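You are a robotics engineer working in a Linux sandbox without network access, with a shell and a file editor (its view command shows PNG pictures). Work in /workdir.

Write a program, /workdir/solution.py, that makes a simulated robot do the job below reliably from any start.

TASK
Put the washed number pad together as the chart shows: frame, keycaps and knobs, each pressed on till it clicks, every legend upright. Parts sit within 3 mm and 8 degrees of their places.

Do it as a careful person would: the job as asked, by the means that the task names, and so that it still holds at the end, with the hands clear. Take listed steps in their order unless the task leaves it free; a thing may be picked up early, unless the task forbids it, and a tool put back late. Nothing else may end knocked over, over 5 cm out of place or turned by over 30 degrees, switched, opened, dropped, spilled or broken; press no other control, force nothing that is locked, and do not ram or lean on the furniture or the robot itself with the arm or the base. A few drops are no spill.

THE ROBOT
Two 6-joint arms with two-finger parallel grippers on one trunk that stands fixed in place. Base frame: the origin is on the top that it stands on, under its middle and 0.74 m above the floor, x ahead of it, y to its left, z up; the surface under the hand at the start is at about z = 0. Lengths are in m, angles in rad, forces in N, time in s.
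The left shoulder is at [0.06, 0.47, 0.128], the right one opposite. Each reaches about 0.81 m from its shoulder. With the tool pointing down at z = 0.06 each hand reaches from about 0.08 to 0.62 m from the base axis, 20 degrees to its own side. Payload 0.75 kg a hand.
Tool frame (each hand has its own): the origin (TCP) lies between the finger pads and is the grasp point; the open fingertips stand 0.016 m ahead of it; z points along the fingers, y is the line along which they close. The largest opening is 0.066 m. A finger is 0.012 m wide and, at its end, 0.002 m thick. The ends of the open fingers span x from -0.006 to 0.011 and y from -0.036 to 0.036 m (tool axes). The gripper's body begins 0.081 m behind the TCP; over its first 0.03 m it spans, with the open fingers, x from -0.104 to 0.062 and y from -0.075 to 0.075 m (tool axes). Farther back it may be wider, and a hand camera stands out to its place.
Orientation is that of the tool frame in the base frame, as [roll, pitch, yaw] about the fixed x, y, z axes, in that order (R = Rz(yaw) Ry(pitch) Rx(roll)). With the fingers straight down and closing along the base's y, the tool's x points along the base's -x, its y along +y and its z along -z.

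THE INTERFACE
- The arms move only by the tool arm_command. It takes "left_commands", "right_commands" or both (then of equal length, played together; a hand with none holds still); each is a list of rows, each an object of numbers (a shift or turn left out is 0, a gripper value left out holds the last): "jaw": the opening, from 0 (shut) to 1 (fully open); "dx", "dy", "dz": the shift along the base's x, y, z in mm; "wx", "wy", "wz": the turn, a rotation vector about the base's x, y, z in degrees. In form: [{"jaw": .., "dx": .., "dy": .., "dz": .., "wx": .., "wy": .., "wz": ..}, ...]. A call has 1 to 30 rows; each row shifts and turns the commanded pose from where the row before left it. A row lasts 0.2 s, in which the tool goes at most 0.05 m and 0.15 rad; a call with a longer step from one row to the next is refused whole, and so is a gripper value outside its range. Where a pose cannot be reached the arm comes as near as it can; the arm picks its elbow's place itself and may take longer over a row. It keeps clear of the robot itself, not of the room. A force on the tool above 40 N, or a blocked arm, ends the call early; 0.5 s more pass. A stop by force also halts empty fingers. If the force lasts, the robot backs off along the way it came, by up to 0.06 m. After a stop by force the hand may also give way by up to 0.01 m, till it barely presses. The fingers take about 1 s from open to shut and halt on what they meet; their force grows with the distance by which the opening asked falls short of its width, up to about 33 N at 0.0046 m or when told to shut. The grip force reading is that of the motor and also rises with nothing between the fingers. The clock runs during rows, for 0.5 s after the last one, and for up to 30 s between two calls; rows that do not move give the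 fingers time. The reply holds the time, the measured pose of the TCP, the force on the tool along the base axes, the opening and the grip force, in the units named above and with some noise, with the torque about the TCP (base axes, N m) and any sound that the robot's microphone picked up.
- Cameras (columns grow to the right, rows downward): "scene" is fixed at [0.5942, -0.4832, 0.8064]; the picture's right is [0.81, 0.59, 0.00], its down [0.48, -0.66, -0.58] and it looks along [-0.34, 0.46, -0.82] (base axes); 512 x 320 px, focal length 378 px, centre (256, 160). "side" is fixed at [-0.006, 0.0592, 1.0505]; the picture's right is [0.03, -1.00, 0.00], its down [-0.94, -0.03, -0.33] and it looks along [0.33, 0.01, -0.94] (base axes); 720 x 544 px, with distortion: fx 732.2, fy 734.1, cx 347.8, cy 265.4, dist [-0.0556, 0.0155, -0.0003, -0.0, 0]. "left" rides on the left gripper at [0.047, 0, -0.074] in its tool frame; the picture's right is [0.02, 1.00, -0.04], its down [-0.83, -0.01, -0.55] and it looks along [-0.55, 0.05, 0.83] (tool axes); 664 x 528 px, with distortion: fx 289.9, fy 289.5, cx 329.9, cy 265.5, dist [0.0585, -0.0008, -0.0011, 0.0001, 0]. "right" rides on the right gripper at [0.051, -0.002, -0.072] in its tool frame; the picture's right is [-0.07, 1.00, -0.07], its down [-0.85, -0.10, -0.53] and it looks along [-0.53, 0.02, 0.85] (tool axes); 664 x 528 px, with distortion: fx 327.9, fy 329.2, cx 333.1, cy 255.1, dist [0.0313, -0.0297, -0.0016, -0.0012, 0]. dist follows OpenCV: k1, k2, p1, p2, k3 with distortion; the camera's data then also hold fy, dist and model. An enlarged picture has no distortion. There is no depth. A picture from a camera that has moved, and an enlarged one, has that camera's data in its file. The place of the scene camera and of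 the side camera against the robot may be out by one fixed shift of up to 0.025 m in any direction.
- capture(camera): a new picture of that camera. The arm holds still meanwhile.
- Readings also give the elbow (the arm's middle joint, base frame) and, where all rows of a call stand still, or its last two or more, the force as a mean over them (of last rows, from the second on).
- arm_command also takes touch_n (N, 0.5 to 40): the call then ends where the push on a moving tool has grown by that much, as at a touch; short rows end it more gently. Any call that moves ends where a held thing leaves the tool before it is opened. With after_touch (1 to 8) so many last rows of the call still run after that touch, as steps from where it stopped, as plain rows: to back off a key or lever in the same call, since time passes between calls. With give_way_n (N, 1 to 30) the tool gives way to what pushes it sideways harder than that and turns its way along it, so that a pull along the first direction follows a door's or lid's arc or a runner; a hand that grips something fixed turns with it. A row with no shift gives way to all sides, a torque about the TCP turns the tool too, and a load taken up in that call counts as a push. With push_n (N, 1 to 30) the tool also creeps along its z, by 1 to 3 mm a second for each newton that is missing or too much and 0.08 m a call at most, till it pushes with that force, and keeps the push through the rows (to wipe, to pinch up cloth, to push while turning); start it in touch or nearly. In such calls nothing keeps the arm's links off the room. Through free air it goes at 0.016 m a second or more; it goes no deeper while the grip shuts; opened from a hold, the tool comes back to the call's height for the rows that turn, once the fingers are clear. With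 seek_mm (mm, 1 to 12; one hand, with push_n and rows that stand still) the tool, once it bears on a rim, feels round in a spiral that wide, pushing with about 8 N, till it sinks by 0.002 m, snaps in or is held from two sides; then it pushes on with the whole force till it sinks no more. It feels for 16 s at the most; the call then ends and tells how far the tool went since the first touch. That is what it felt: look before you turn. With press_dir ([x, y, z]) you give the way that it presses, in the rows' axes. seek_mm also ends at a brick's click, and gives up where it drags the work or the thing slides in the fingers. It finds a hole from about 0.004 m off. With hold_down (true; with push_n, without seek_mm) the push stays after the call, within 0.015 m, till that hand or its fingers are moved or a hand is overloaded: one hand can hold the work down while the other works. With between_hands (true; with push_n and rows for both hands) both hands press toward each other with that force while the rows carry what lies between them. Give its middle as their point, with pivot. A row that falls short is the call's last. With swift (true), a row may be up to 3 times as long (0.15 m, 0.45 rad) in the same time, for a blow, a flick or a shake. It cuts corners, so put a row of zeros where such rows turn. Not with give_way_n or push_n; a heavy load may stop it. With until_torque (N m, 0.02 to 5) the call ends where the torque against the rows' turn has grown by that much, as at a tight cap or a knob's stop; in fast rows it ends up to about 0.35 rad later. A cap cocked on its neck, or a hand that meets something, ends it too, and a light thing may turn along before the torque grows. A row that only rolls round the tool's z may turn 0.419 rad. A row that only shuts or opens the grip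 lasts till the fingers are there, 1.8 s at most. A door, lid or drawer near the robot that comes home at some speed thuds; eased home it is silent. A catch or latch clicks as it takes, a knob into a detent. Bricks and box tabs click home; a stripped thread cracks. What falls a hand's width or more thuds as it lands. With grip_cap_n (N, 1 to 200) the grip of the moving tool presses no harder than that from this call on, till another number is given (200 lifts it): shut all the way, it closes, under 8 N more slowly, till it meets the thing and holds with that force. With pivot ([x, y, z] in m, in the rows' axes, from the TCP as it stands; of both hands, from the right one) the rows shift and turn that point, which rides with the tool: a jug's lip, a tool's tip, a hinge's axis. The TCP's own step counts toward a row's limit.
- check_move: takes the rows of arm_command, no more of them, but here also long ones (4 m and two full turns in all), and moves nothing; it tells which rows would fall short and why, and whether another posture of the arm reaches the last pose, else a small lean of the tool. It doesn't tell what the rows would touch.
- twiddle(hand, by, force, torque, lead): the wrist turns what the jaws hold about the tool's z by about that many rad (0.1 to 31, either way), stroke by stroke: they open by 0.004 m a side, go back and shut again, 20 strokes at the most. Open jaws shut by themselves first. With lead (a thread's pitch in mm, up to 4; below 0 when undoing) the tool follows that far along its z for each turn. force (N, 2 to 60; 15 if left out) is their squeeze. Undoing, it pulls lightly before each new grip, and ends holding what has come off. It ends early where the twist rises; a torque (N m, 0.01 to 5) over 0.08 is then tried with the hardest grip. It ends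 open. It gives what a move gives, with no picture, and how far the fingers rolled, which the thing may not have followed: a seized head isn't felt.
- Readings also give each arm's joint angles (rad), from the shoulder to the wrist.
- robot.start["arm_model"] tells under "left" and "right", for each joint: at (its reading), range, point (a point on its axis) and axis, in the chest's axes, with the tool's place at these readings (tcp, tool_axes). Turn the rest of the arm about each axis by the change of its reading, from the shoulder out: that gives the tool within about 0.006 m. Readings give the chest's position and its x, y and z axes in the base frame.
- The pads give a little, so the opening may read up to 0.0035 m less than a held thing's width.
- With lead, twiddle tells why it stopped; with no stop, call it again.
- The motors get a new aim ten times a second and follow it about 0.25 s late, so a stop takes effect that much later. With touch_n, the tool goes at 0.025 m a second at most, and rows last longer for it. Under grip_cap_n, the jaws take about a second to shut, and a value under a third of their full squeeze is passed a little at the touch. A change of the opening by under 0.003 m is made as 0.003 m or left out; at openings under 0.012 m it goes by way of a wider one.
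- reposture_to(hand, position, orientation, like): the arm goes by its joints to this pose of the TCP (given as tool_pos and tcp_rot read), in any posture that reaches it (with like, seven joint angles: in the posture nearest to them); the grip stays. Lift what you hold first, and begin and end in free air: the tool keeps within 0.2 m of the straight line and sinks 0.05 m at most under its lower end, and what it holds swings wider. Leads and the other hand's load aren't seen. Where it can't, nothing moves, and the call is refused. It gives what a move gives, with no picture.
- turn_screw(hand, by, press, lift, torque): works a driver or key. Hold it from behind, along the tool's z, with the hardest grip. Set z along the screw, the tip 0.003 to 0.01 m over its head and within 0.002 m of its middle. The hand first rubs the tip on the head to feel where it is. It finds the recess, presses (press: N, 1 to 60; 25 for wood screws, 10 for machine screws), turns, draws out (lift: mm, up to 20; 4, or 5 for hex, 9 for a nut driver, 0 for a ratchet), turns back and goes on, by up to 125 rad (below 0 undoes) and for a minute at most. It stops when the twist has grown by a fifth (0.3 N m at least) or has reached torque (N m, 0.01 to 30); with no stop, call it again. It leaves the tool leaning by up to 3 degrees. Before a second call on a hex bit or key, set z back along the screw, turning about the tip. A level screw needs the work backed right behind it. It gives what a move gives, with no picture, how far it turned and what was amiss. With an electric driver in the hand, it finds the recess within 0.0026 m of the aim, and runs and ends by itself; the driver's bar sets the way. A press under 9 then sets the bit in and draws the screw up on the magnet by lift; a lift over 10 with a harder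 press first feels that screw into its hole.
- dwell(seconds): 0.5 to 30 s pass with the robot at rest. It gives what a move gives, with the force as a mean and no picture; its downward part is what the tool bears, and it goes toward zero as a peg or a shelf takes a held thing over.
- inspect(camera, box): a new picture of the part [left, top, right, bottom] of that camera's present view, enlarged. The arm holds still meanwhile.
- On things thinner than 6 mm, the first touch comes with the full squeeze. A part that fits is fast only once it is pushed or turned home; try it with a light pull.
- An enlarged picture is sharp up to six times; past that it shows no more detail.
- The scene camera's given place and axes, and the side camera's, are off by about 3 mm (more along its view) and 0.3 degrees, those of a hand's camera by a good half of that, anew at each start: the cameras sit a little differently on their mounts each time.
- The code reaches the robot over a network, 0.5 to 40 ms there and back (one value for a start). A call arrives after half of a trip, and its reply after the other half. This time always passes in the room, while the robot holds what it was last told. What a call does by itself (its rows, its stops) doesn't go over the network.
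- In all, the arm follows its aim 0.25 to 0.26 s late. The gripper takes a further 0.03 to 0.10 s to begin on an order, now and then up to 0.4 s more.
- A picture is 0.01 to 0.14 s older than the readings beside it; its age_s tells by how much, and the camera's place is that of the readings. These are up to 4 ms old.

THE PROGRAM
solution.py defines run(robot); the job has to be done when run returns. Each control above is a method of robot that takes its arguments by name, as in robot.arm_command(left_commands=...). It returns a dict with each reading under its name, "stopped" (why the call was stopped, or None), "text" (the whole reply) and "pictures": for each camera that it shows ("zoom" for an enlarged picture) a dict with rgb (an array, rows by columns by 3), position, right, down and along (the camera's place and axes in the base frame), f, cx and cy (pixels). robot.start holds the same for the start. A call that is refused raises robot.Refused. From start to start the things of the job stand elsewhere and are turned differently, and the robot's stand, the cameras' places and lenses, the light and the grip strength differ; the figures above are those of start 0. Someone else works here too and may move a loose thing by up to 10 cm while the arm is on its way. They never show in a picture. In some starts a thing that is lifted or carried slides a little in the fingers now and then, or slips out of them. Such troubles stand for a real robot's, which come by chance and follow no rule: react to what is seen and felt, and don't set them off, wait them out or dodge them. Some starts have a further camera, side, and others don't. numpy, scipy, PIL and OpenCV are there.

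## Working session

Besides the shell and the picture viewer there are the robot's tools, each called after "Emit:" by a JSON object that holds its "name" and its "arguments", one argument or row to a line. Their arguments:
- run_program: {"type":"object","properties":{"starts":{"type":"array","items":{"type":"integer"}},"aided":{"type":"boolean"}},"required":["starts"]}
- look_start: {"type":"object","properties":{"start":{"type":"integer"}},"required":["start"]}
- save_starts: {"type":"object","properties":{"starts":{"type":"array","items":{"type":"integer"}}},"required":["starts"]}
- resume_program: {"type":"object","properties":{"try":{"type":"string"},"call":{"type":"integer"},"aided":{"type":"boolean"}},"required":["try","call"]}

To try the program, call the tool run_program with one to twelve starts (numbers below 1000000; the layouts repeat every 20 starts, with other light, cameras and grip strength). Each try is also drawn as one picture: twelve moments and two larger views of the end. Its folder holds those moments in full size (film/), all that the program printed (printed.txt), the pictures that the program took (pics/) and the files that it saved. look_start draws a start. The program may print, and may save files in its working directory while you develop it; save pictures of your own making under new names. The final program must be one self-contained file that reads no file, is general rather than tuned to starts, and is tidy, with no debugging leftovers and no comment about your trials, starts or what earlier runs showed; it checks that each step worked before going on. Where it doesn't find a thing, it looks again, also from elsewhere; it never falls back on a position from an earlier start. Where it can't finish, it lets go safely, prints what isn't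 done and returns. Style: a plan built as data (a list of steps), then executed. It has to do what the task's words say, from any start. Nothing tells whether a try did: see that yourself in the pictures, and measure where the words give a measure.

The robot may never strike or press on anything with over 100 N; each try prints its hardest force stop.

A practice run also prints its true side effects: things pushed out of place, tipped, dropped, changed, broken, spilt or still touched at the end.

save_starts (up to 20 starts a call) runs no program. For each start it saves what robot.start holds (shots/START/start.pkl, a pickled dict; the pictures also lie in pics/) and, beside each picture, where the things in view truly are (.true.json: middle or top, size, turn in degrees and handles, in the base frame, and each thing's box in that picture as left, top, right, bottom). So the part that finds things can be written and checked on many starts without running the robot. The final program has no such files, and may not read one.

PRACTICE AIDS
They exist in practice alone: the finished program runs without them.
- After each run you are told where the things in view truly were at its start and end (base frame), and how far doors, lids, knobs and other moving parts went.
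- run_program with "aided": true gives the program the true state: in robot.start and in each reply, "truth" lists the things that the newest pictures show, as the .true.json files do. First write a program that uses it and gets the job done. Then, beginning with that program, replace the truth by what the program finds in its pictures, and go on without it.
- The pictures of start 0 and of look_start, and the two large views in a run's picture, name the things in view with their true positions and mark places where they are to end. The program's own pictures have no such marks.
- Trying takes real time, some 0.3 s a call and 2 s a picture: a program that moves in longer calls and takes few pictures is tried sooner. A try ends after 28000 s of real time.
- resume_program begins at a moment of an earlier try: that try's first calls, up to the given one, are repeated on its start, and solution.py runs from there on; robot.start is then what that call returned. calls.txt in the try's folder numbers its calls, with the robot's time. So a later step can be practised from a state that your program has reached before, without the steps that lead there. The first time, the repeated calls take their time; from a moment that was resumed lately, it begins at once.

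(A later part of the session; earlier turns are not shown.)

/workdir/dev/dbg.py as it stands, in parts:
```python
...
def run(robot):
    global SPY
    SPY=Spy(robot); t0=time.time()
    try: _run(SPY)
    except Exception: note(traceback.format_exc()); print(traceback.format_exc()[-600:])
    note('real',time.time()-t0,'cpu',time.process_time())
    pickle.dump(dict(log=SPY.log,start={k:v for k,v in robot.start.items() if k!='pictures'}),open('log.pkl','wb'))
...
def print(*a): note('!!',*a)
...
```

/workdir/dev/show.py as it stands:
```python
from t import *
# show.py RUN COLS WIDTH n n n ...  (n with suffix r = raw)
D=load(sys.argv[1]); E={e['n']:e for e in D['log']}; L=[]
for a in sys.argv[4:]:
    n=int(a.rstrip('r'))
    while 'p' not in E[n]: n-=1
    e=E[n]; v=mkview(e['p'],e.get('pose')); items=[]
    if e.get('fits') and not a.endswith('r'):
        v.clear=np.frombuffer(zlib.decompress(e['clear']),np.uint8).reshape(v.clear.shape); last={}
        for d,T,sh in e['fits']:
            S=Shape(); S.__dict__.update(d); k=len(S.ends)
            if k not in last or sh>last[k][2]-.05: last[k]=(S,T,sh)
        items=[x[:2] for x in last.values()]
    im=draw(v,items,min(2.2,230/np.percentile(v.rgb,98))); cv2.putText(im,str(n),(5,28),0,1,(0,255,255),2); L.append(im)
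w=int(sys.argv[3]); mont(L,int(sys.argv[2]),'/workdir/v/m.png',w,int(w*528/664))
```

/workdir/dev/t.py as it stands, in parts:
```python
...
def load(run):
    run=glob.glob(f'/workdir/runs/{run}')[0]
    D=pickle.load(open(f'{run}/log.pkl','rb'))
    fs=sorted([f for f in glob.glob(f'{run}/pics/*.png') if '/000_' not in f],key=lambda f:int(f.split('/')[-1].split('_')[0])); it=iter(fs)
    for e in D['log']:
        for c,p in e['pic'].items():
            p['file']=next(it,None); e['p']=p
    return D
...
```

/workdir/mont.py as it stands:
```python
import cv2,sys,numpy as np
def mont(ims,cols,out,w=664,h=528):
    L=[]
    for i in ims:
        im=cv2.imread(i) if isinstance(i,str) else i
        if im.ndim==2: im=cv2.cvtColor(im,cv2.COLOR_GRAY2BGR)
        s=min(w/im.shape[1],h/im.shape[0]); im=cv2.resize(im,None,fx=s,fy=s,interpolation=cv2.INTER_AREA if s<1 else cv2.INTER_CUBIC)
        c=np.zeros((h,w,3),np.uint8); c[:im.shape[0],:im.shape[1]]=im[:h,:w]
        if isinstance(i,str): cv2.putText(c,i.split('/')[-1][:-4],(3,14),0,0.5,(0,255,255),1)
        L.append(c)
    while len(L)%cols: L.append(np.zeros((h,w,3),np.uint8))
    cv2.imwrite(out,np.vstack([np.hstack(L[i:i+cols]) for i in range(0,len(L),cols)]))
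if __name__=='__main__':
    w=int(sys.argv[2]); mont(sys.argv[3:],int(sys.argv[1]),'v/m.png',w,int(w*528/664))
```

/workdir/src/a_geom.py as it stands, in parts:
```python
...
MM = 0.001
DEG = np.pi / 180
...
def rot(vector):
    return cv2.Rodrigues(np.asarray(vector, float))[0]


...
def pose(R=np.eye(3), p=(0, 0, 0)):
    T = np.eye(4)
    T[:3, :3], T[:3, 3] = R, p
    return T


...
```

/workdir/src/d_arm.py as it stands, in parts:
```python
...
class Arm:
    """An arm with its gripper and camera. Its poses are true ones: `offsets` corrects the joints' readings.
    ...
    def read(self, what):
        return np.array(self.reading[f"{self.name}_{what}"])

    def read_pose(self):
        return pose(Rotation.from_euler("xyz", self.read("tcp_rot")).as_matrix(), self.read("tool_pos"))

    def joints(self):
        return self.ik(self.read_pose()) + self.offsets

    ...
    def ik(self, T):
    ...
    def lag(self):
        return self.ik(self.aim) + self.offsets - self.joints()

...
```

```bash
cd /workdir && ls runs/012_start4 | head -30; cut -c1-230 runs/012_start4/notes.txt | tail -n +20 | head -120
```

```text
calls.txt
film
film.png
log.pkl
notes.txt
pics
printed.txt
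solution.py
[154]     gap 12.20 11.80
[157]    see True [4.1 -0.2 1.7 -0.2 0.6 -0.5] share 0.93
[158]    pad True [4.3 -0.6 -0.5 -0.1 0.0 -0.7] share 0.97
[158]   on_seat True [-0.2 0.4 2.6 -0.1 0.6 0.2]
[161]    pad True [0.8 1.2 0.1 0.0 -1.1 -0.1] share 0.65
[163]     settle [-0.2 0.4 -3.4] -> [0.1 -1.3 0.9] [-0.0 0.0 0.0] 1
[164]     press 8 [-1.5 -0.2 -0.2] F [-1.0 -0.7 16.9] False
[165]     press 17 [-1.5 -0.2 -0.2] F [5.4 0.1 28.7] False
[166]    arm_command stopped in row 4 (left hand): the force on the tool passed its limit at 41 N (the readings are from after the stop); the commanded pose is now the measured one ['stopped in row 4 (left hand): the force on the 
[166] !! the left arm stopped: stopped in row 4 (left hand): the force on the tool passed its limit at 41 N (the readings are from after the stop); the commanded pose is now the measured one
[167]   on_seat True [-1.0 -0.8 2.5 -0.1 1.7 0.3]
[170]     settle [0.4 0.2 0.1] -> [0.4 0.2 0.1] [0.1 0.1 0.0] 0
[171]     press 8 [-0.9 -0.0 -0.2] F [5.8 -0.6 16.7] False
[172]     press 17 [-0.9 -0.0 -0.2] F [-0.2 -0.3 28.6] False
[173]    arm_command stopped in row 4 (left hand): the force on the tool passed its limit at 41 N (the readings are from after the stop); the commanded pose is now the measured one ['stopped in row 4 (left hand): the force on the 
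[173] !! the left arm stopped: stopped in row 4 (left hand): the force on the tool passed its limit at 41 N (the readings are from after the stop); the commanded pose is now the measured one
[174]   on_seat True [-1.0 -0.8 2.5 -0.1 1.7 0.3]
[177]     settle [0.3 -0.5 -0.8] -> [0.3 -0.5 -0.8] [0.1 0.1 0.0] 0
[178]     press 8 [-1.5 -0.1 -0.1] F [-0.2 0.4 15.8] False
[179]     press 17 [-1.5 -0.1 -0.1] F [8.3 1.3 30.2] False
[180]    arm_command stopped in row 3 (left hand): the force on the tool passed its limit at 40 N (the readings are from after the stop); the commanded pose is now the measured one ['stopped in row 3 (left hand): the force on the 
[180] !! the left arm stopped: stopped in row 3 (left hand): the force on the tool passed its limit at 40 N (the readings are from after the stop); the commanded pose is now the measured one
[181] ===== 5 t 35.20
[181] choose right at [384.3 -313.8 -5.7] pt [0.0 0.0 6.1] lean 0 cost 0.00 0.37 None
[186]    see True [0.1 -0.5 -0.1 0.8 0.5 0.0] share 0.91
[189]     settle [0.6 0.6 -1.2] -> [0.1 -0.4 -0.7] [0.1 -0.4 0.4] 1
[190]     gap 0.00 13.70
[195]    see True [-0.1 0.4 -0.6 2.1 0.7 -0.2] share 0.88
[196]    pad True [-3.4 -1.0 -0.8 0.3 1.4 0.1] share 0.72
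[198]    see True [-0.0 0.0 0.1 -0.2 0.1 -0.0] share 0.86
[199]    pad True [-0.5 -0.3 -0.2 -0.2 -0.1 -0.0] share 0.66
[201]     settle [1.8 -0.7 -2.2] -> [0.1 0.3 -0.1] [0.2 -0.3 0.6] 2
[202]     down [-0.8 0.8 7.2 0.5 0.5 -0.6] F [-15.0 -0.7 0.3]
[203]     down [1.7 -0.8 6.1 0.2 -0.0 -0.5] F [9.2 0.2 11.8]
[204]     down [1.8 -0.9 6.0 0.1 -0.3 -0.5] F [11.7 1.2 11.3]
[205]     down [1.6 -0.8 6.0 -0.0 -0.4 -0.5] F [16.4 2.4 8.7]
[206]     gap 17.20 17.50
[209]    see False [0.0 0.0 0.0 0.0 0.0 0.0] share 0.43
[209] !! 5 isn't on its seat
[274] stock missing ['5'] s 0.94
[338] stock missing ['5'] s 0.94
[402] stock missing ['frame', '5'] s 0.94
[402] !! 5 isn't to be seen
[466] stock missing ['5'] s 0.94
[530] stock missing ['5'] s 0.94
[594] stock missing ['frame', '5'] s 0.94
[594] !! 5 isn't to be seen
[594] ===== 4 t 147.37
[594] choose right at [305.8 -107.2 -11.1] pt [0.0 0.0 6.1] lean 0 cost 0.00 0.22 None
[597]    see True [-3.2 -2.3 6.0 -0.6 0.1 1.7] share 0.82
[601]     settle [1.3 -0.0 -1.0] -> [0.2 -0.8 -0.7] [0.1 -0.0 0.1] 2
[602]     gap 0.00 13.70
[608]    see True [0.5 0.2 -1.0 1.0 -3.0 -0.3] share 0.80
[609]    pad True [4.7 1.9 -5.2 0.6 -0.9 0.1] share 0.50
[611]    see True [-0.0 0.0 0.0 0.5 -0.2 0.3] share 0.83
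[612]    pad True [-0.7 -1.7 5.6 -0.4 0.2 -0.0] share 0.77
[618]    arm_command stopped in row 4 (right hand): the force on the tool passed its limit at 40 N (the readings are from after the stop); the commanded pose is now the measured one ['stopped in row 4 (right hand): the force on th
[618] !! the right arm stopped: stopped in row 4 (right hand): the force on the tool passed its limit at 40 N (the readings are from after the stop); the commanded pose is now the measured one
[623]     press 1 [-1.6 -1.6 -0.3] F [-4.1 -1.0 8.8] False
[624]     gap 17.90 18.20
[627]    see True [-1.8 -1.0 0.0 0.1 -0.4 -1.6] share 0.95
[627] choose right at [221.0 -121.8 -5.2] pt [0.0 0.0 6.1] lean 0 cost 0.00 0.22 None
[630]    see True [0.2 0.1 -0.1 -0.0 -0.1 -0.0] share 0.94
[634]     settle [1.6 2.2 0.9] -> [0.4 -0.1 -0.3] [0.6 -0.3 -0.2] 2
[635]     gap 0.00 13.70
[640]    see True [0.6 0.1 -0.0 -0.3 -3.9 -0.3] share 0.79
[641]    pad True [0.2 -0.1 -0.1 -0.0 0.1 -0.0] share 0.72
[643]    see True [-0.0 0.0 -0.1 0.1 0.0 0.0] share 0.77
[644]    pad True [-0.2 0.1 -0.0 0.1 -0.0 0.0] share 0.79
[652]     settle [-1.0 0.3 -6.2] -> [-0.9 0.2 0.4] [-2.0 1.3 0.7] 8
[653]     down [-0.4 -0.8 10.5 -2.0 -2.0 -0.6] F [8.0 -6.7 26.5]
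[654]     down [-0.6 -1.0 9.5 -2.5 -2.7 -0.6] F [5.8 -6.6 38.3]
[655]     down [-0.5 -1.0 9.5 -2.5 -2.7 -0.6] F [-20.7 -8.8 31.3]
[656]    arm_command stopped in row 3 (right hand): the force on the tool passed its limit at 48 N (the readings are from after the stop); the commanded pose is now the measured one ['stopped in row 3 (right hand): the force on th
[656] !! the right arm stopped: stopped in row 3 (right hand): the force on the tool passed its limit at 48 N (the readings are from after the stop); the commanded pose is now the measured one
[661]     press 1 [1.1 -0.1 2.2] F [1.4 0.8 10.0] False
[662]     gap 18.70 19.40
[665]    see True [1.6 -0.4 0.2 0.1 -0.2 0.1] share 0.91
[665] choose right at [220.4 -118.4 -5.0] pt [0.0 0.0 6.1] lean 0 cost 0.00 0.22 None
[668]    see True [0.2 0.3 -0.2 0.1 0.1 0.0] share 0.92
[672]     settle [0.3 1.4 0.5] -> [-0.4 0.2 0.1] [0.9 -0.2 0.3] 2
[673]     gap 0.00 14.10
[678]    see True [0.8 0.1 0.3 0.2 -4.2 -0.4] share 0.71
[679]    pad True [0.2 -0.1 0.1 -0.1 -0.0 -0.1] share 0.71
[681]    see True [-0.0 0.0 -0.0 -0.1 0.1 0.1] share 0.78
[682]    pad True [-0.2 0.3 -0.1 0.0 0.0 0.1] share 0.78
[690]     settle [0.8 -0.2 -6.9] -> [-2.6 1.7 3.0] [-2.2 1.4 0.2] 8
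[691]     down [-2.6 -2.4 8.0 -2.0 -1.7 -0.5] F [2.9 -6.1 28.8]
[692]    arm_command stopped in row 4 (right hand): the force on the tool passed its limit at 42 N (the readings are from after the stop); the commanded pose is now the measured one ['stopped in row 4 (right hand): the force on th
[692] !! the right arm stopped: stopped in row 4 (right hand): the force on the tool passed its limit at 42 N (the readings are from after the stop); the commanded pose is now the measured one
[697]     press 1 [-0.7 -0.4 1.5] F [-1.3 -0.7 10.6] False
[698]     gap 18.70 18.20
[701]    see True [-1.9 -0.1 0.0 0.2 -0.1 -0.8] share 0.96
[701] ===== Enter t 154.28
[701] choose right at [320.8 -65.9 -10.4] pt [0.0 0.0 6.1] lean 0 cost 0.00 0.46 None
[705]    see True [4.8 -0.7 5.1 0.8 0.7 0.1] share 0.95
[708]     settle [0.8 -0.8 -0.4] -> [-0.2 -0.2 -0.3] [-0.0 0.1 -0.5] 1
[709]     gap 0.00 13.70
[714]    see True [-0.1 0.4 0.5 1.5 0.4 -0.3] share 0.81
[715]    pad True [-0.9 0.7 -0.3 -0.2 0.2 -0.1] share 0.71
[717]    see True [-0.0 0.0 0.1 -0.1 0.0 0.0] share 0.83
[718]    pad True [2.0 -0.1 -0.2 -0.1 0.7 0.0] share 0.78
[723]     settle [0.7 1.9 -1.3] -> [-0.3 -0.1 -0.1] [-0.1 -0.2 0.0] 5
[724]     down [0.8 -0.6 9.7 0.0 -0.5 0.0] F [12.4 -1.2 8.2]
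[725]     down [1.2 -0.8 8.9 -0.4 -1.1 0.0] F [13.4 -0.6 12.5]
[726]     down [1.2 -0.8 8.9 -0.6 -1.5 0.1] F [13.9 -1.4 13.4]
[727]     down [1.2 -0.7 8.8 -0.7 -1.8 0.1] F [16.0 -0.1 13.2]
[728]     gap 17.20 17.90
[731]    see False [0.0 0.0 0.0 0.0 0.0 0.0] share 0.47
[731] !! Enter isn't on its seat
[796] stock missing ['5', 'Enter'] s 0.94
[860] stock missing ['5', 'Enter'] s 0.94
[924] stock missing ['frame', '5', 'Enter'] s 0.94
[924] !! Enter isn't to be seen
[988] stock missing ['5', 'Enter'] s 0.94
[1052] stock missing ['5', 'Enter'] s 0.94
[1116] stock missing ['frame', '5', 'Enter'] s 0.94
[1116] !! Enter isn't to be seen
[1116] ===== left knob t 267.06
[1119] choose left at [274.3 291.8 -13.4] pt [0.0 0.0 5.6] lean 0 cost 0.00 1.22 None
```

```bash
cd /workdir && cut -c1-200 runs/012_start4/notes.txt | head -20; grep -o "heard[^']*" runs/012_start*/notes.txt | sort | uniq -c; grep -n "passed its limit" runs/012_start4/notes.txt | head -3; cat dev/t.py; cd dev && python3 show.py ../runs/012_start4 3 520 147 150 157 158 161 196 209 609 731
```

```text
[115] cal [-0.6 -0.1 0.1 0.2 -0.8 -0.6 -0.1 0.0 0.1 -1.1 0.9 1.5] [-11.1 -0.2 13.8] -2.06 -3.36 n 12 rms [0.9 1.0 1.3 1.8 2.1 0.8]
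[115] stock missing [] s 0.94
[115] ===== frame t 32.52
[115] choose left at [276.0 126.0 -5.2] pt [-41.3 23.4 1.5] lean 0 cost 0.00 1.01 None
[121]    see True [2.3 1.0 0.4 0.3 0.6 -2.7] share 0.97
[125]     settle [-2.0 1.4 -2.3] -> [0.6 -0.1 -0.1] [0.0 -0.1 0.2] 2
[126]     gap 0.00 7.60
[131]    see True [0.0 0.8 0.1 0.5 0.6 0.2] share 0.97
[132]    pad True [-0.5 0.2 1.6 -0.0 0.1 -0.0] share 0.95
[134]    see True [0.0 -0.0 -0.0 0.0 0.0 -0.0] share 0.95
[135]    pad True [0.4 -0.1 -0.2 -0.1 -0.2 0.0] share 0.96
[142]     settle [-1.0 0.3 -0.7] -> [0.3 0.1 -0.4] [0.3 -0.2 -0.0] 7
[144]    see True [0.0 0.0 -0.1 0.2 0.1 0.0] share 0.92
[145]    pad True [-0.2 0.4 0.6 0.1 0.2 -0.1] share 0.96
[149]     settle [0.0 0.5 0.2] -> [0.2 -0.4 0.6] [-0.5 -0.2 -0.3] 4
[150]     down [-1.2 -0.5 4.6 0.1 -0.2 0.1] F [-0.7 -2.0 5.1]
[151]     down [-0.9 -0.3 1.8 0.1 -0.2 0.2] F [11.4 -0.1 10.2]
[152]     down [-0.8 -0.1 0.7 -0.0 -0.0 0.4] F [21.7 1.3 13.3]
[153]     down [-0.7 -0.1 0.4 -0.0 0.2 0.4] F [24.4 -0.2 12.1]
[154]     gap 12.20 11.80
      2 runs/012_start2/notes.txt:heard: snap
28:[166]    arm_command stopped in row 4 (left hand): the force on the tool passed its limit at 41 N (the readings are from after the stop); the commanded pose is now the measured one ['stopped in row 4 (left hand): the force on the tool passed its limit at 41 N (the readings are from after the stop); the commanded pose is now the measured one']
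29:[166] !! the left arm stopped: stopped in row 4 (left hand): the force on the tool passed its limit at 41 N (the readings are from after the stop); the commanded pose is now the measured one
34:[173]    arm_command stopped in row 4 (left hand): the force on the tool passed its limit at 41 N (the readings are from after the stop); the commanded pose is now the measured one ['stopped in row 4 (left hand): the force on the tool passed its limit at 41 N (the readings are from after the stop); the commanded pose is now the measured one']
import sys,glob,pickle,time,json,os
sys.path.insert(0,'/workdir')
from mont import mont
for f in sorted(glob.glob('/workdir/src/[a-y]*_*.py')): exec(compile(open(f).read(),f,'exec'))
np.set_printoptions(precision=3,suppress=True,linewidth=200)
def load(run):
    run=glob.glob(f'/workdir/runs/{run}')[0]
    D=pickle.load(open(f'{run}/log.pkl','rb'))
    fs=sorted([f for f in glob.glob(f'{run}/pics/*.png') if '/000_' not in f],key=lambda f:int(f.split('/')[-1].split('_')[0])); it=iter(fs)
    for e in D['log']:
        for c,p in e['pic'].items():
            p['file']=next(it,None); e['p']=p
    return D
def campose(p): return pose(Rotation.from_matrix(np.array([p['right'],p['down'],p['along']]).T).as_matrix(),p['position'])
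def mkview(p,C=None): return View(dict(p,rgb=cv2.imread(p['file'])[:,:,::-1]),campose(p) if C is None else C)
def draw(view,items,gain=1.3):
    im=np.clip(view.rgb[:,:,::-1]*gain,0,255).astype(np.uint8).copy(); im[view.clear==0]=im[view.clear==0]//2+np.array([40,0,40],np.uint8)
    for shape,T in items:
        for a,b in view.project(act(T,view.pieces(shape,T,18))): cv2.line(im,tuple((a*16).astype(int)),tuple((b*16).astype(int)),(0,255,255),1,cv2.LINE_AA,4)
    return im
def measure(data,fn,p,free,reaches=(5,3,2,2),tilt=0.05):
    """data: list of [views,T]; bundle-adjusts shape parameters (mm)."""
    p=dict(p)
    for reach in reaches:
        S=fn(**p); dS=[(fn(**dict(p,**{k:p[k]+1e-3})).ends-S.ends)/1e-3 for k in free]; H=np.eye(len(free))*1e-2; g=np.zeros(len(free)); allr=[]
        for d in data:
            d[1],sh=fit(d[0],S,d[1],np.array([.005,.005,.005,tilt,tilt,.1]),(reach,)); T=d[1]; Js=[];rs=[];ws=[]
            for v in d[0]:
                cut=v.pieces(S,T,18)
                if not len(cut): continue
                P=cut.mean(1); A=S.ends[:,0]; Dd=S.ends[:,1]-A
                u=np.clip(((P[:,None]-A)*Dd).sum(2)/(Dd**2).sum(1),0,1); i=norm(A+u[...,None]*Dd-P[:,None]).argmin(1); u=u[np.arange(len(P)),i][:,None]
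                at,n,st=v.edges_near(v.project(act(T,cut)),reach); f=lambda T,P:((v.project(act(T,P))-at)*n).sum(1); r=f(T,P)
                Js.append(np.array([(f(nudged(T,e),P)-r)/1e-6 for e in np.eye(6)*1e-6]+[(f(T,P+1e-2*(q[i,0]*(1-u)+q[i,1]*u))-r)/1e-2 for q in dS]).T); rs.append(r); ws.append(np.minimum(st/.4,1)**2/(1+(r/(.4*reach))**2))
            if not Js: continue
            J=np.vstack(Js); r=np.concatenate(rs); w=np.concatenate(ws); A=J.T*w@J; b=J.T*w@r; A[:6,:6]+=np.diag(1/np.array([.05,.05,.05,tilt,tilt,.1])**2)
            X=np.linalg.solve(A[:6,:6],A[:6,6:]); H+=A[6:,6:]-A[6:,:6]@X; g+=b[6:]-X.T@b[:6]; allr.append(r)
        for k,x in zip(free,-np.linalg.solve(H,g)): p[k]+=x
    print({k:round(float(p[k]),2) for k in free},np.median(abs(np.concatenate(allr))).round(2))
    return p
```

View /workdir/runs/012_start4/film.png

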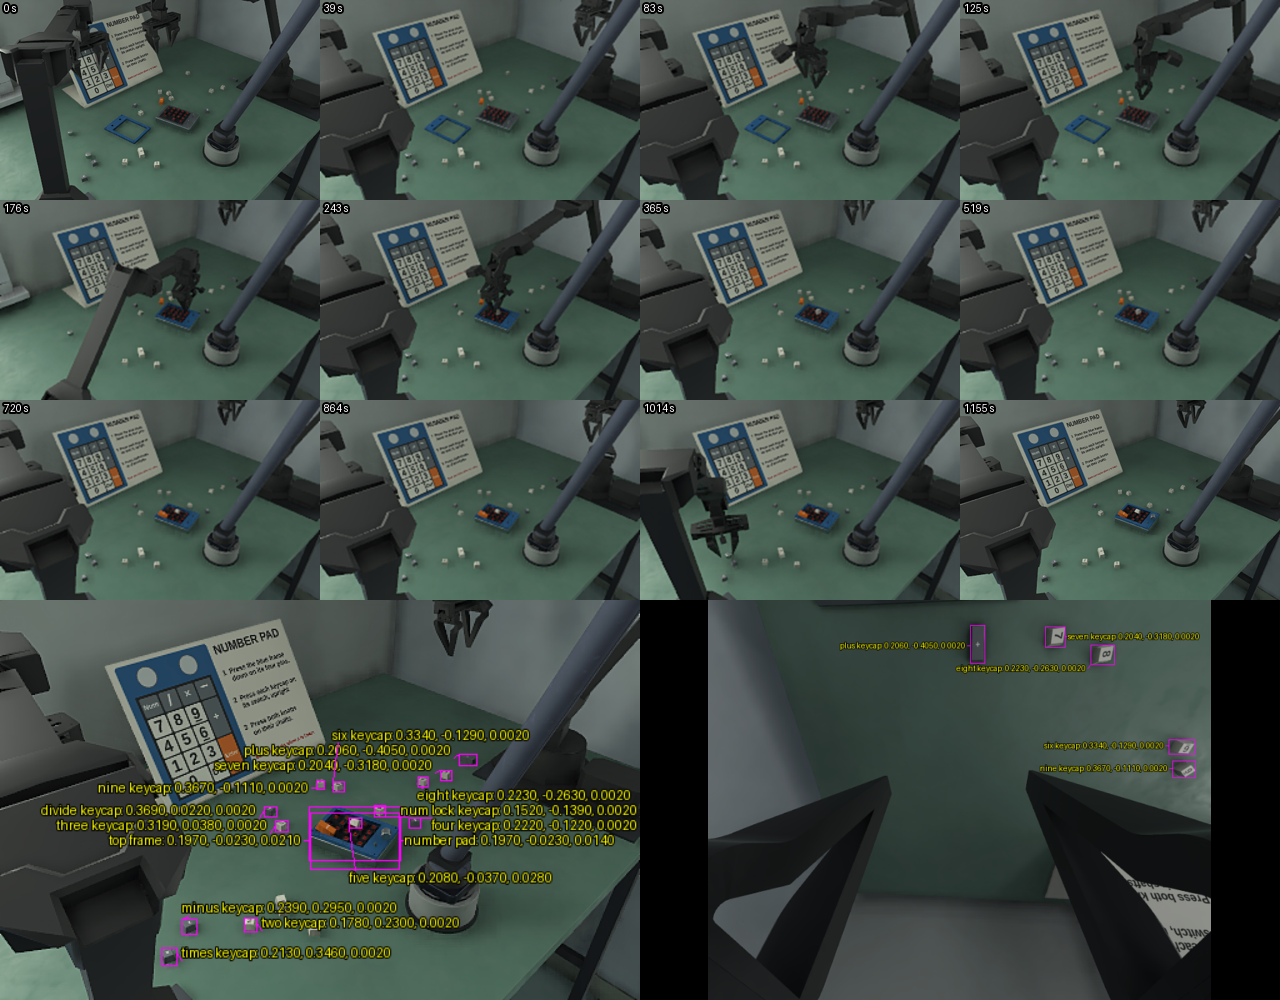

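```bash
cd /workdir/dev && python3 show.py 012_start4 3 560 145 157 158 161 196 199 209 609 731
```

```text
(no output)
```

View /workdir/v/m.png

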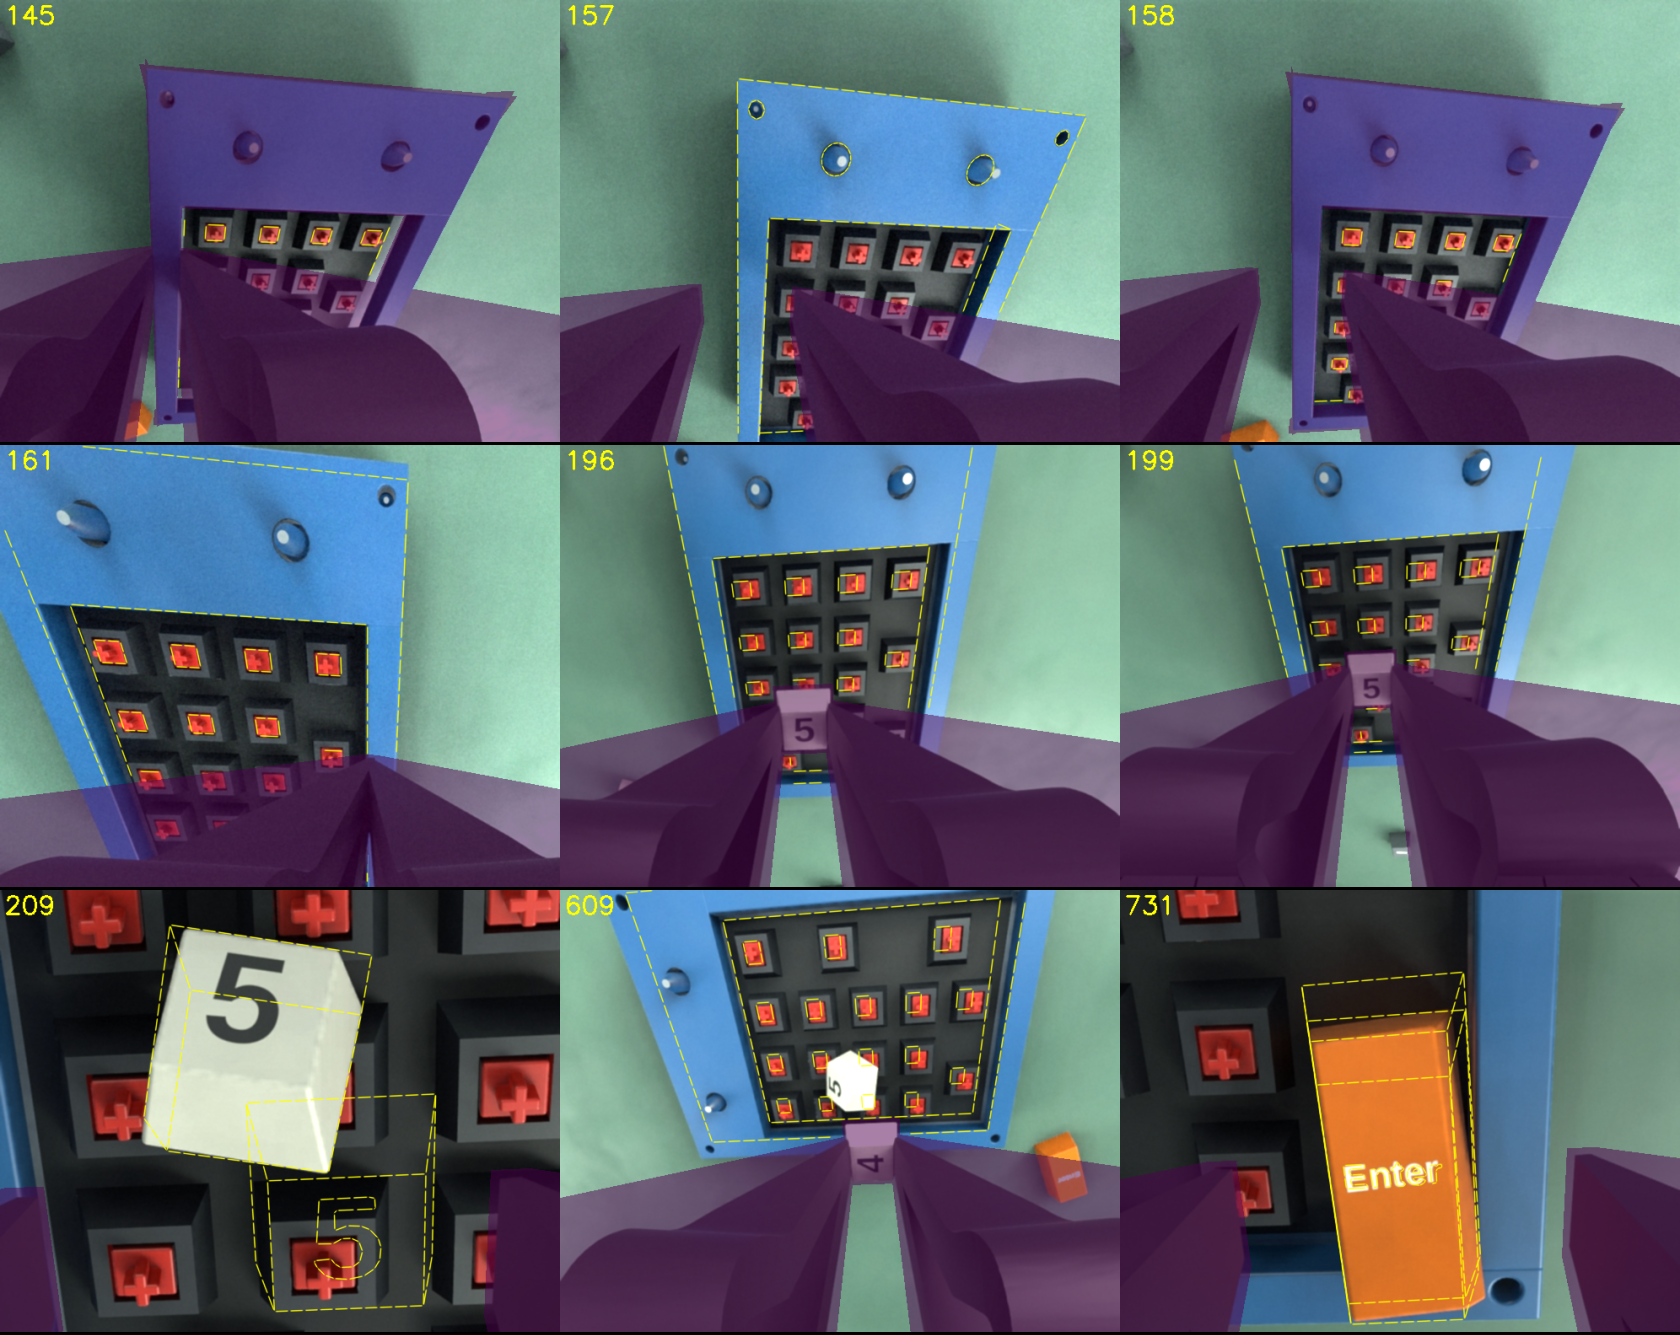

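```bash
cd /workdir/dev && cat > d1.py <<'EOF'
from t import *
class R: pass
def arms(run):
    D=load(run); r=R(); r.start=dict(D['start']); n=int(run.split('start')[1])%20
    r.start['pictures']=pickle.load(open(f'/workdir/shots/{n}/start.pkl','rb'))['pictures']
    return D,{a:Arm(r,a) for a in('left','right')}
def table(run):
    D,A=arms(run); out={a:[] for a in A}
    for e in D['log']:
        for a,arm in A.items():
            if e['name']=='reposture_to' and e['args']['hand']==a:
                arm.aim=pose(Rotation.from_euler('xyz',e['args']['orientation']).as_matrix(),e['args']['position']); arm.reading=e['read']
            if e['name']=='arm_command' and a+'_commands' in e['args']:
                q0=arm.joints(); Q=[arm.ik(arm.aim)]
                for r in e['args'][a+'_commands']:
                    arm.aim=pose(rot(np.array([r['wx'],r['wy'],r['wz']])*DEG)@arm.aim[:3,:3],arm.aim[:3,3]+np.array([r['dx'],r['dy'],r['dz']])*MM); Q.append(arm.ik(arm.aim))
                arm.reading=e['read']
                if e['read']['stopped']: arm.aim=arm.read_pose(); continue
                out[a].append(dict(n=e['n'],q=arm.joints(),dq=arm.joints()-q0,lag=arm.lag(),Q=np.array(Q),F=arm.read('wrist_force'),p=arm.read('tool_pos'),tag=e['tag'],arm=arm))
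    return out
if __name__=='__main__':
    T=table(sys.argv[1])
    np.set_printoptions(precision=2,formatter={'float':lambda v:'%6.2f'%v})
    for r in T[sys.argv[2]]:
        if int(sys.argv[3])<=r['n']<=int(sys.argv[4]): print('%4d'%r['n'],'%2d'%len(r['Q']),np.round(r['q'][1:3]/DEG).astype(int),'dq',r['dq'][:5]/DEG,'lag',r['lag']/DEG,'Fz %.0f'%r['F'][2],'z %.0f'%(r['p'][2]/MM))
EOF
python3 d1.py 012_start2 right 0 330 | head -120
```

```text
   8 23 [ 1 78] dq [ -4.79 -43.26  43.70  -0.08  -1.87] lag [ -0.07  -0.85   1.60  -0.13  -0.72   0.09] Fz 6 z 293
  13 10 [-15 103] dq [-40.48 -15.34  23.25   0.19  -8.72] lag [ -0.23  -1.12  -0.05   0.06  -0.13  -0.38] Fz 6 z 235
  47 10 [ 2 80] dq [ 40.32  16.33 -22.48  -0.23   7.99] lag [  0.31   0.24  -1.11  -0.11   0.26   0.30] Fz -10 z 277
  52  8 [17 60] dq [-12.43  15.56 -19.72   0.30   3.27] lag [ -0.20  -0.38  -0.44   0.04  -0.32  -0.00] Fz -10 z 285
  57  7 [ 6 74] dq [  6.33 -11.19  13.84 -11.66 -16.72] lag [  0.21  -1.78   0.12  -0.33  -0.22  -0.01] Fz 7 z 293
  62  6 [-1 86] dq [  7.12  -6.48  12.06 -13.72 -11.92] lag [  0.11  -1.67   0.32  -0.40  -0.55   0.34] Fz 6 z 286
  67 10 [-10  89] dq [ 19.37  -9.50   2.55  25.00  26.10] lag [  0.13  -1.13   0.18   0.15   0.25  -0.02] Fz 6 z 288
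  72  8 [-12  91] dq [ 26.46  -1.82   2.00   0.27   0.86] lag [  0.25  -1.07  -0.10   0.12   0.12   0.28] Fz 3 z 285
  77 14 [-14 102] dq [-87.13  -2.27  10.83   0.24  -9.16] lag [ -0.04  -0.94   0.12  -0.12  -0.40  -0.27] Fz 7 z 238
 102 18 [37 55] dq [ 56.16  50.65 -47.19  -0.29 -13.38] lag [  0.14  -0.28  -1.10  -0.03   0.20  -0.06] Fz -7 z 172
 105 15 [55 34] dq [ -2.24  18.10 -20.83  -0.10  14.22] lag [ -0.14  -0.26  -1.22   0.04   0.47   0.11] Fz -6 z 114
 108 14 [48 52] dq [  1.10  -6.92  17.95   0.21 -11.00] lag [  0.11  -2.45  -0.29   0.04  -0.01   0.07] Fz 1 z 85
 111 25 [63 26] dq [  0.99  14.93 -26.13  -0.31   9.87] lag [  0.17  -0.35  -1.06  -0.06   0.48  -0.19] Fz -1 z 78
 114 15 [56 35] dq [  2.93  -6.89   9.68   0.17  -2.32] lag [  0.10  -2.92   0.04   0.05  -0.32  -0.28] Fz 2 z 96
 117 15 [47 44] dq [ -1.28  -8.86   9.29   0.04  -1.51] lag [ -0.16  -2.75   0.08   0.03   0.14  -0.35] Fz 3 z 130
 120 31 [-13 100] dq [-55.63 -60.38  55.91  -0.22   3.60] lag [ -0.19  -1.40   0.57  -0.08  -0.21   0.44] Fz 5 z 242
 121  4 [-16 101] dq [ -2.11  -2.04   1.04  -0.11   1.14] lag [ -0.04  -1.22   0.28   0.01  -0.15   0.26] Fz 5 z 244
 256 25 [ 23 101] dq [ 49.83  38.22   0.06  -0.06 -37.53] lag [  0.31  -0.40  -0.49   0.34  -0.00  -0.32] Fz 0 z 42
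 258  6 [ 24 103] dq [ -0.15   0.93   1.26   0.02  -1.79] lag [ -0.01  -0.42   0.46   0.57  -0.28  -0.26] Fz 5 z 31
 259  6 [ 25 104] dq [ -0.01   1.46   0.90  -0.01  -2.36] lag [  0.00  -0.34   0.50   0.85  -0.16  -0.24] Fz 6 z 18
 260  5 [ 25 104] dq [  0.27   0.05   0.61   0.01  -0.49] lag [  0.12  -0.42   0.21   0.84   0.04  -0.12] Fz 5 z 15
 261  5 [ 25 104] dq [ -0.03   0.24  -0.74   0.03   0.86] lag [ -0.31  -0.33  -0.51   0.81   0.32  -0.52] Fz 0 z 16
 262  4 [ 26 103] dq [ -0.05   0.16  -0.20   0.15   0.15] lag [ -0.25  -0.49  -0.31   0.66   0.17  -0.48] Fz 0 z 16
 263  6 [ 23 103] dq [ -0.27  -2.03  -0.58   0.19   2.13] lag [ -0.27  -2.32  -0.30   0.80   0.07  -0.36] Fz -7 z 32
 264  6 [ 22 102] dq [ -0.44  -1.76  -0.80  -0.01   2.39] lag [  0.17  -2.24  -0.45   0.44   0.37   0.09] Fz -8 z 46
 266 10 [52 48] dq [  8.20  30.02 -53.73   0.31  25.52] lag [  0.10  -0.83  -0.05   0.65  -0.13  -0.40] Fz -2 z 66
 269  6 [53 49] dq [ -0.81   1.25   0.95   1.91  -3.74] lag [ -0.10  -0.89   0.84   0.67  -0.39  -0.25] Fz 5 z 49
 272  5 [53 49] dq [  0.09  -0.01   0.07   0.03   0.66] lag [  0.19  -1.09   0.04   0.63  -0.13   0.04] Fz -2 z 49
 273  5 [53 49] dq [ -0.03  -0.05   0.19   0.02  -0.79] lag [ -0.10  -0.97   0.74   0.62  -0.28  -0.29] Fz 5 z 49
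 274  5 [53 49] dq [  0.00   0.06  -0.09   0.00   0.57] lag [  0.14  -1.22   0.25   0.61  -0.10  -0.01] Fz -0 z 48
 275  5 [53 50] dq [ -0.01  -0.07   0.28  -0.02  -0.39] lag [ -0.09  -1.17   0.73   0.64  -0.43  -0.28] Fz 4 z 48
 276  5 [53 49] dq [ -0.01   0.02  -0.14   0.03   0.24] lag [  0.00  -0.79  -0.32   0.60   0.11  -0.14] Fz -2 z 48
 277  5 [53 49] dq [  0.00   0.07  -0.05  -0.01   0.03] lag [  0.18  -0.93   0.50   0.61  -0.64   0.00] Fz 2 z 48
 278  5 [53 49] dq [ -0.01   0.18  -0.61  -0.07   0.18] lag [  0.00  -0.61  -0.49   0.67   0.28  -0.15] Fz -2 z 49
 279  5 [53 49] dq [ -0.02   0.07  -0.12   0.07   0.30] lag [  0.25  -1.66   0.64   0.61  -0.04   0.11] Fz 0 z 49
 280  5 [53 50] dq [  0.10   0.03   1.10  -0.01  -1.02] lag [  0.21  -1.38   0.33   0.63  -0.13   0.05] Fz 3 z 43
 281  5 [53 50] dq [ -0.02  -0.03   0.10   0.00  -0.35] lag [ -0.11  -0.91   0.41   0.64  -0.38  -0.30] Fz 4 z 43
 282  5 [53 50] dq [ -0.02  -0.01   0.12   0.03  -0.23] lag [ -0.11  -0.72   0.55   0.62  -0.58  -0.32] Fz 9 z 43
 283  5 [54 49] dq [ -0.02   0.24  -0.76   0.03   0.65] lag [ -0.11  -0.81   0.01   0.58  -0.10  -0.15] Fz -2 z 44
 284  4 [54 49] dq [ -0.01   0.13  -0.09   0.08   0.16] lag [ -0.10  -0.94   0.11   0.50  -0.25  -0.12] Fz 0 z 43
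 285  6 [53 48] dq [ -0.06  -0.41  -1.45   0.07   2.00] lag [ -0.03  -3.31   0.08   0.22  -0.06   0.23] Fz -7 z 55
 286  6 [52 46] dq [ -0.05  -1.43  -1.39  -0.08   2.57] lag [  0.03  -2.96  -0.32   0.08  -0.06   0.35] Fz -8 z 75
 290 27 [-15 102] dq [-56.20 -67.02  55.37  -2.32   9.59] lag [ -0.25  -1.74   0.45  -0.01   0.27  -0.15] Fz 4 z 242
 330 15 [  9 119] dq [ 70.19  24.29  17.77  -0.01 -40.77] lag [  0.62  -0.41   0.37  -0.01  -0.40   0.45] Fz 7 z 44
```

```bash
cd /workdir; cat start0/pics/000_scene.json | head -c 600; echo; ls shots/0 shots/0/pics; python3 -c "
import json;d=json.load(open('shots/0/pics/000_scene.true.json'));print(json.dumps(d)[:1500])"
```

```text
{"position": [0.5942, -0.4832, 0.8064], "right": [0.8078, 0.5895, 0.0], "down": [0.4822, -0.6608, -0.5751], "along": [-0.339, 0.4646, -0.8181], "f": 378.2, "cx": 256.0, "cy": 160.0, "age_s": 0.103}
shots/0:
pics
start.pkl

shots/0/pics:
000_left.json
000_left.png
000_left.true.json
000_right.json
000_right.png
000_right.true.json
000_scene.json
000_scene.png
000_scene.true.json
000_side.json
000_side.png
000_side.true.json
{"time_s": 0.0, "things": [{"name": "number pad", "centre": [0.43, 0.009, 0.019], "size": [0.097, 0.138, 0.038], "yaw": -7.0, "tilt": 0, "foot_top_z": [0.0, 0.038], "box": [287, 148, 354, 209]}, {"name": "top frame", "centre": [0.482, 0.345, 0.004], "size": [0.097, 0.138, 0.008], "yaw": -153.0, "tilt": 0, "foot_top_z": [0.0, 0.008], "box": [379, 86, 418, 128]}, {"name": "num lock keycap", "centre": [0.47, -0.195, 0.006], "size": [0.018, 0.018, 0.012], "yaw": -10.0, "tilt": 0, "foot_top_z": [0.0, 0.012], "box": [282, 247, 294, 259]}, {"name": "divide keycap", "centre": [0.313, 0.26, 0.006], "size": [0.018, 0.018, 0.012], "yaw": 16.0, "tilt": 0, "foot_top_z": [0.0, 0.012], "box":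 [326, 94, 334, 101]}, {"name": "times keycap", "centre": [0.332, -0.15, 0.006], "size": [0.018, 0.018, 0.012], "yaw": -154.0, "tilt": 0, "foot_top_z": [0.0, 0.012], "box": [245, 200, 254, 209]}, {"name": "minus keycap", "centre": [0.211, -0.18, 0.006], "size": [0.018, 0.018, 0.012], "yaw": 72.0, "tilt": 0, "foot_top_z": [0.0, 0.012], "box": [197, 182, 206, 192]}, {"name": "seven keycap", "centre": [0.422, -0.269, 0.006], "size": [0.018, 0.018, 0.012], "yaw": -101.0, "tilt": 0, "foot_top_z": [0.0, 0.012], "box": [244, 262, 256, 273]}, {"name": "eight keycap", "centre": [0.274, -0.046, 0.006], "size": [0.018, 0.018, 0.012], "yaw": 155.0, "tilt": 0, "foot_top_z": [0.0, 0.012], "box": [251, 158, 260, 167]}, {"name": "nine keycap", "centre": [0.323, 0.206, 0.006], "size": [0.018, 0.018, 0.012], "yaw": 76.0,
```

```bash
cd /workdir; ls runs; grep -l snap runs/*/notes.txt runs/*/printed.txt runs/*/calls.txt 2>/dev/null; for f in $(grep -l snap runs/00*/notes.txt runs/00*/printed.txt 2>/dev/null); do echo == $f; grep -B6 -A2 snap $f | cut -c1-170 | head -50; done
```

```text
002_start0
003_start18
003_start2
004_start0
004_start1
004_start3
004_start5
005_start0
006_start0
006_start14
006_start16
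006_start5
007_start12
007_start4
008_start4
008_start5
009_start0
009_start1
009_start9
010_start0
010_start13
010_start14
010_start18
010_start19
010_start4
010_start5
010_start7
011_start0
011_start14
011_start18
011_start5
012_start2
012_start4
runs/007_start4/notes.txt
runs/012_start2/notes.txt
== runs/007_start4/notes.txt
[141]   d 6 [-1.7 1.5 -1.4 0.2 -0.0 0.3] F [3.2 -1.9 3.8] gap 14.80
[143]   d 9 [-1.3 1.7 -2.4 0.1 -0.1 0.3] F [1.4 -0.8 5.1] gap 14.80
[144]   d 12 [-1.6 1.4 -3.5 0.0 -0.3 0.3] F [0.1 0.4 5.6] gap 14.80
[145]   d 16 [-1.5 1.5 -5.5 -0.1 -0.4 0.3] F [-1.3 1.6 8.1] gap 14.80
[146]   d 20 [-1.5 1.5 -5.8 -0.2 -0.6 0.3] F [-2.5 1.8 13.5] gap 14.80
[147]   d 25 [-1.5 1.5 -5.9 -0.3 -0.8 0.3] F [-6.1 4.2 18.5] gap 14.80
[148]    arm_command None ['heard: snap']
[148]   d 30 [-1.4 1.4 -6.7 -0.5 -1.0 0.3] F [-11.4 7.4 21.2] gap 14.40
[149]   d 40 [-1.1 1.5 -7.0 -0.8 -1.4 0.3] F [-16.7 11.0 32.1] gap 14.80
```

```bash
cd /workdir; grep -n "see False\|=====" runs/012_start2/notes.txt; cd dev; python3 show.py 012_start4 3 560 195 608 640 678 714 678r; cp ../v/m.png ../v/m1.png
```

```text
3:[118] ===== frame t 28.40
40:[195]    see False [0.0 0.0 0.0 0.0 0.0 0.0] share 0.54
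71:[252] ===== 5 t 36.30
114:[326] ===== 4 t 39.14
121:[343]    see False [0.0 0.0 0.0 0.0 0.0 0.0] share 0.54
150:[393] ===== Enter t 43.51
152:[398]    see False [0.0 0.0 0.0 0.0 0.0 0.0] share 0.95
156:[466]    see False [0.0 0.0 0.0 0.0 0.0 0.0] share 0.96
177:[562] ===== left knob t 77.37
179:[568]    see False [0.0 0.0 0.0 0.0 0.0 0.0] share 0.41
183:[637]    see False [0.0 0.0 0.0 0.0 0.0 0.0] share 0.06
187:[708]    see False [0.0 0.0 0.0 0.0 0.0 0.0] share 0.17
```

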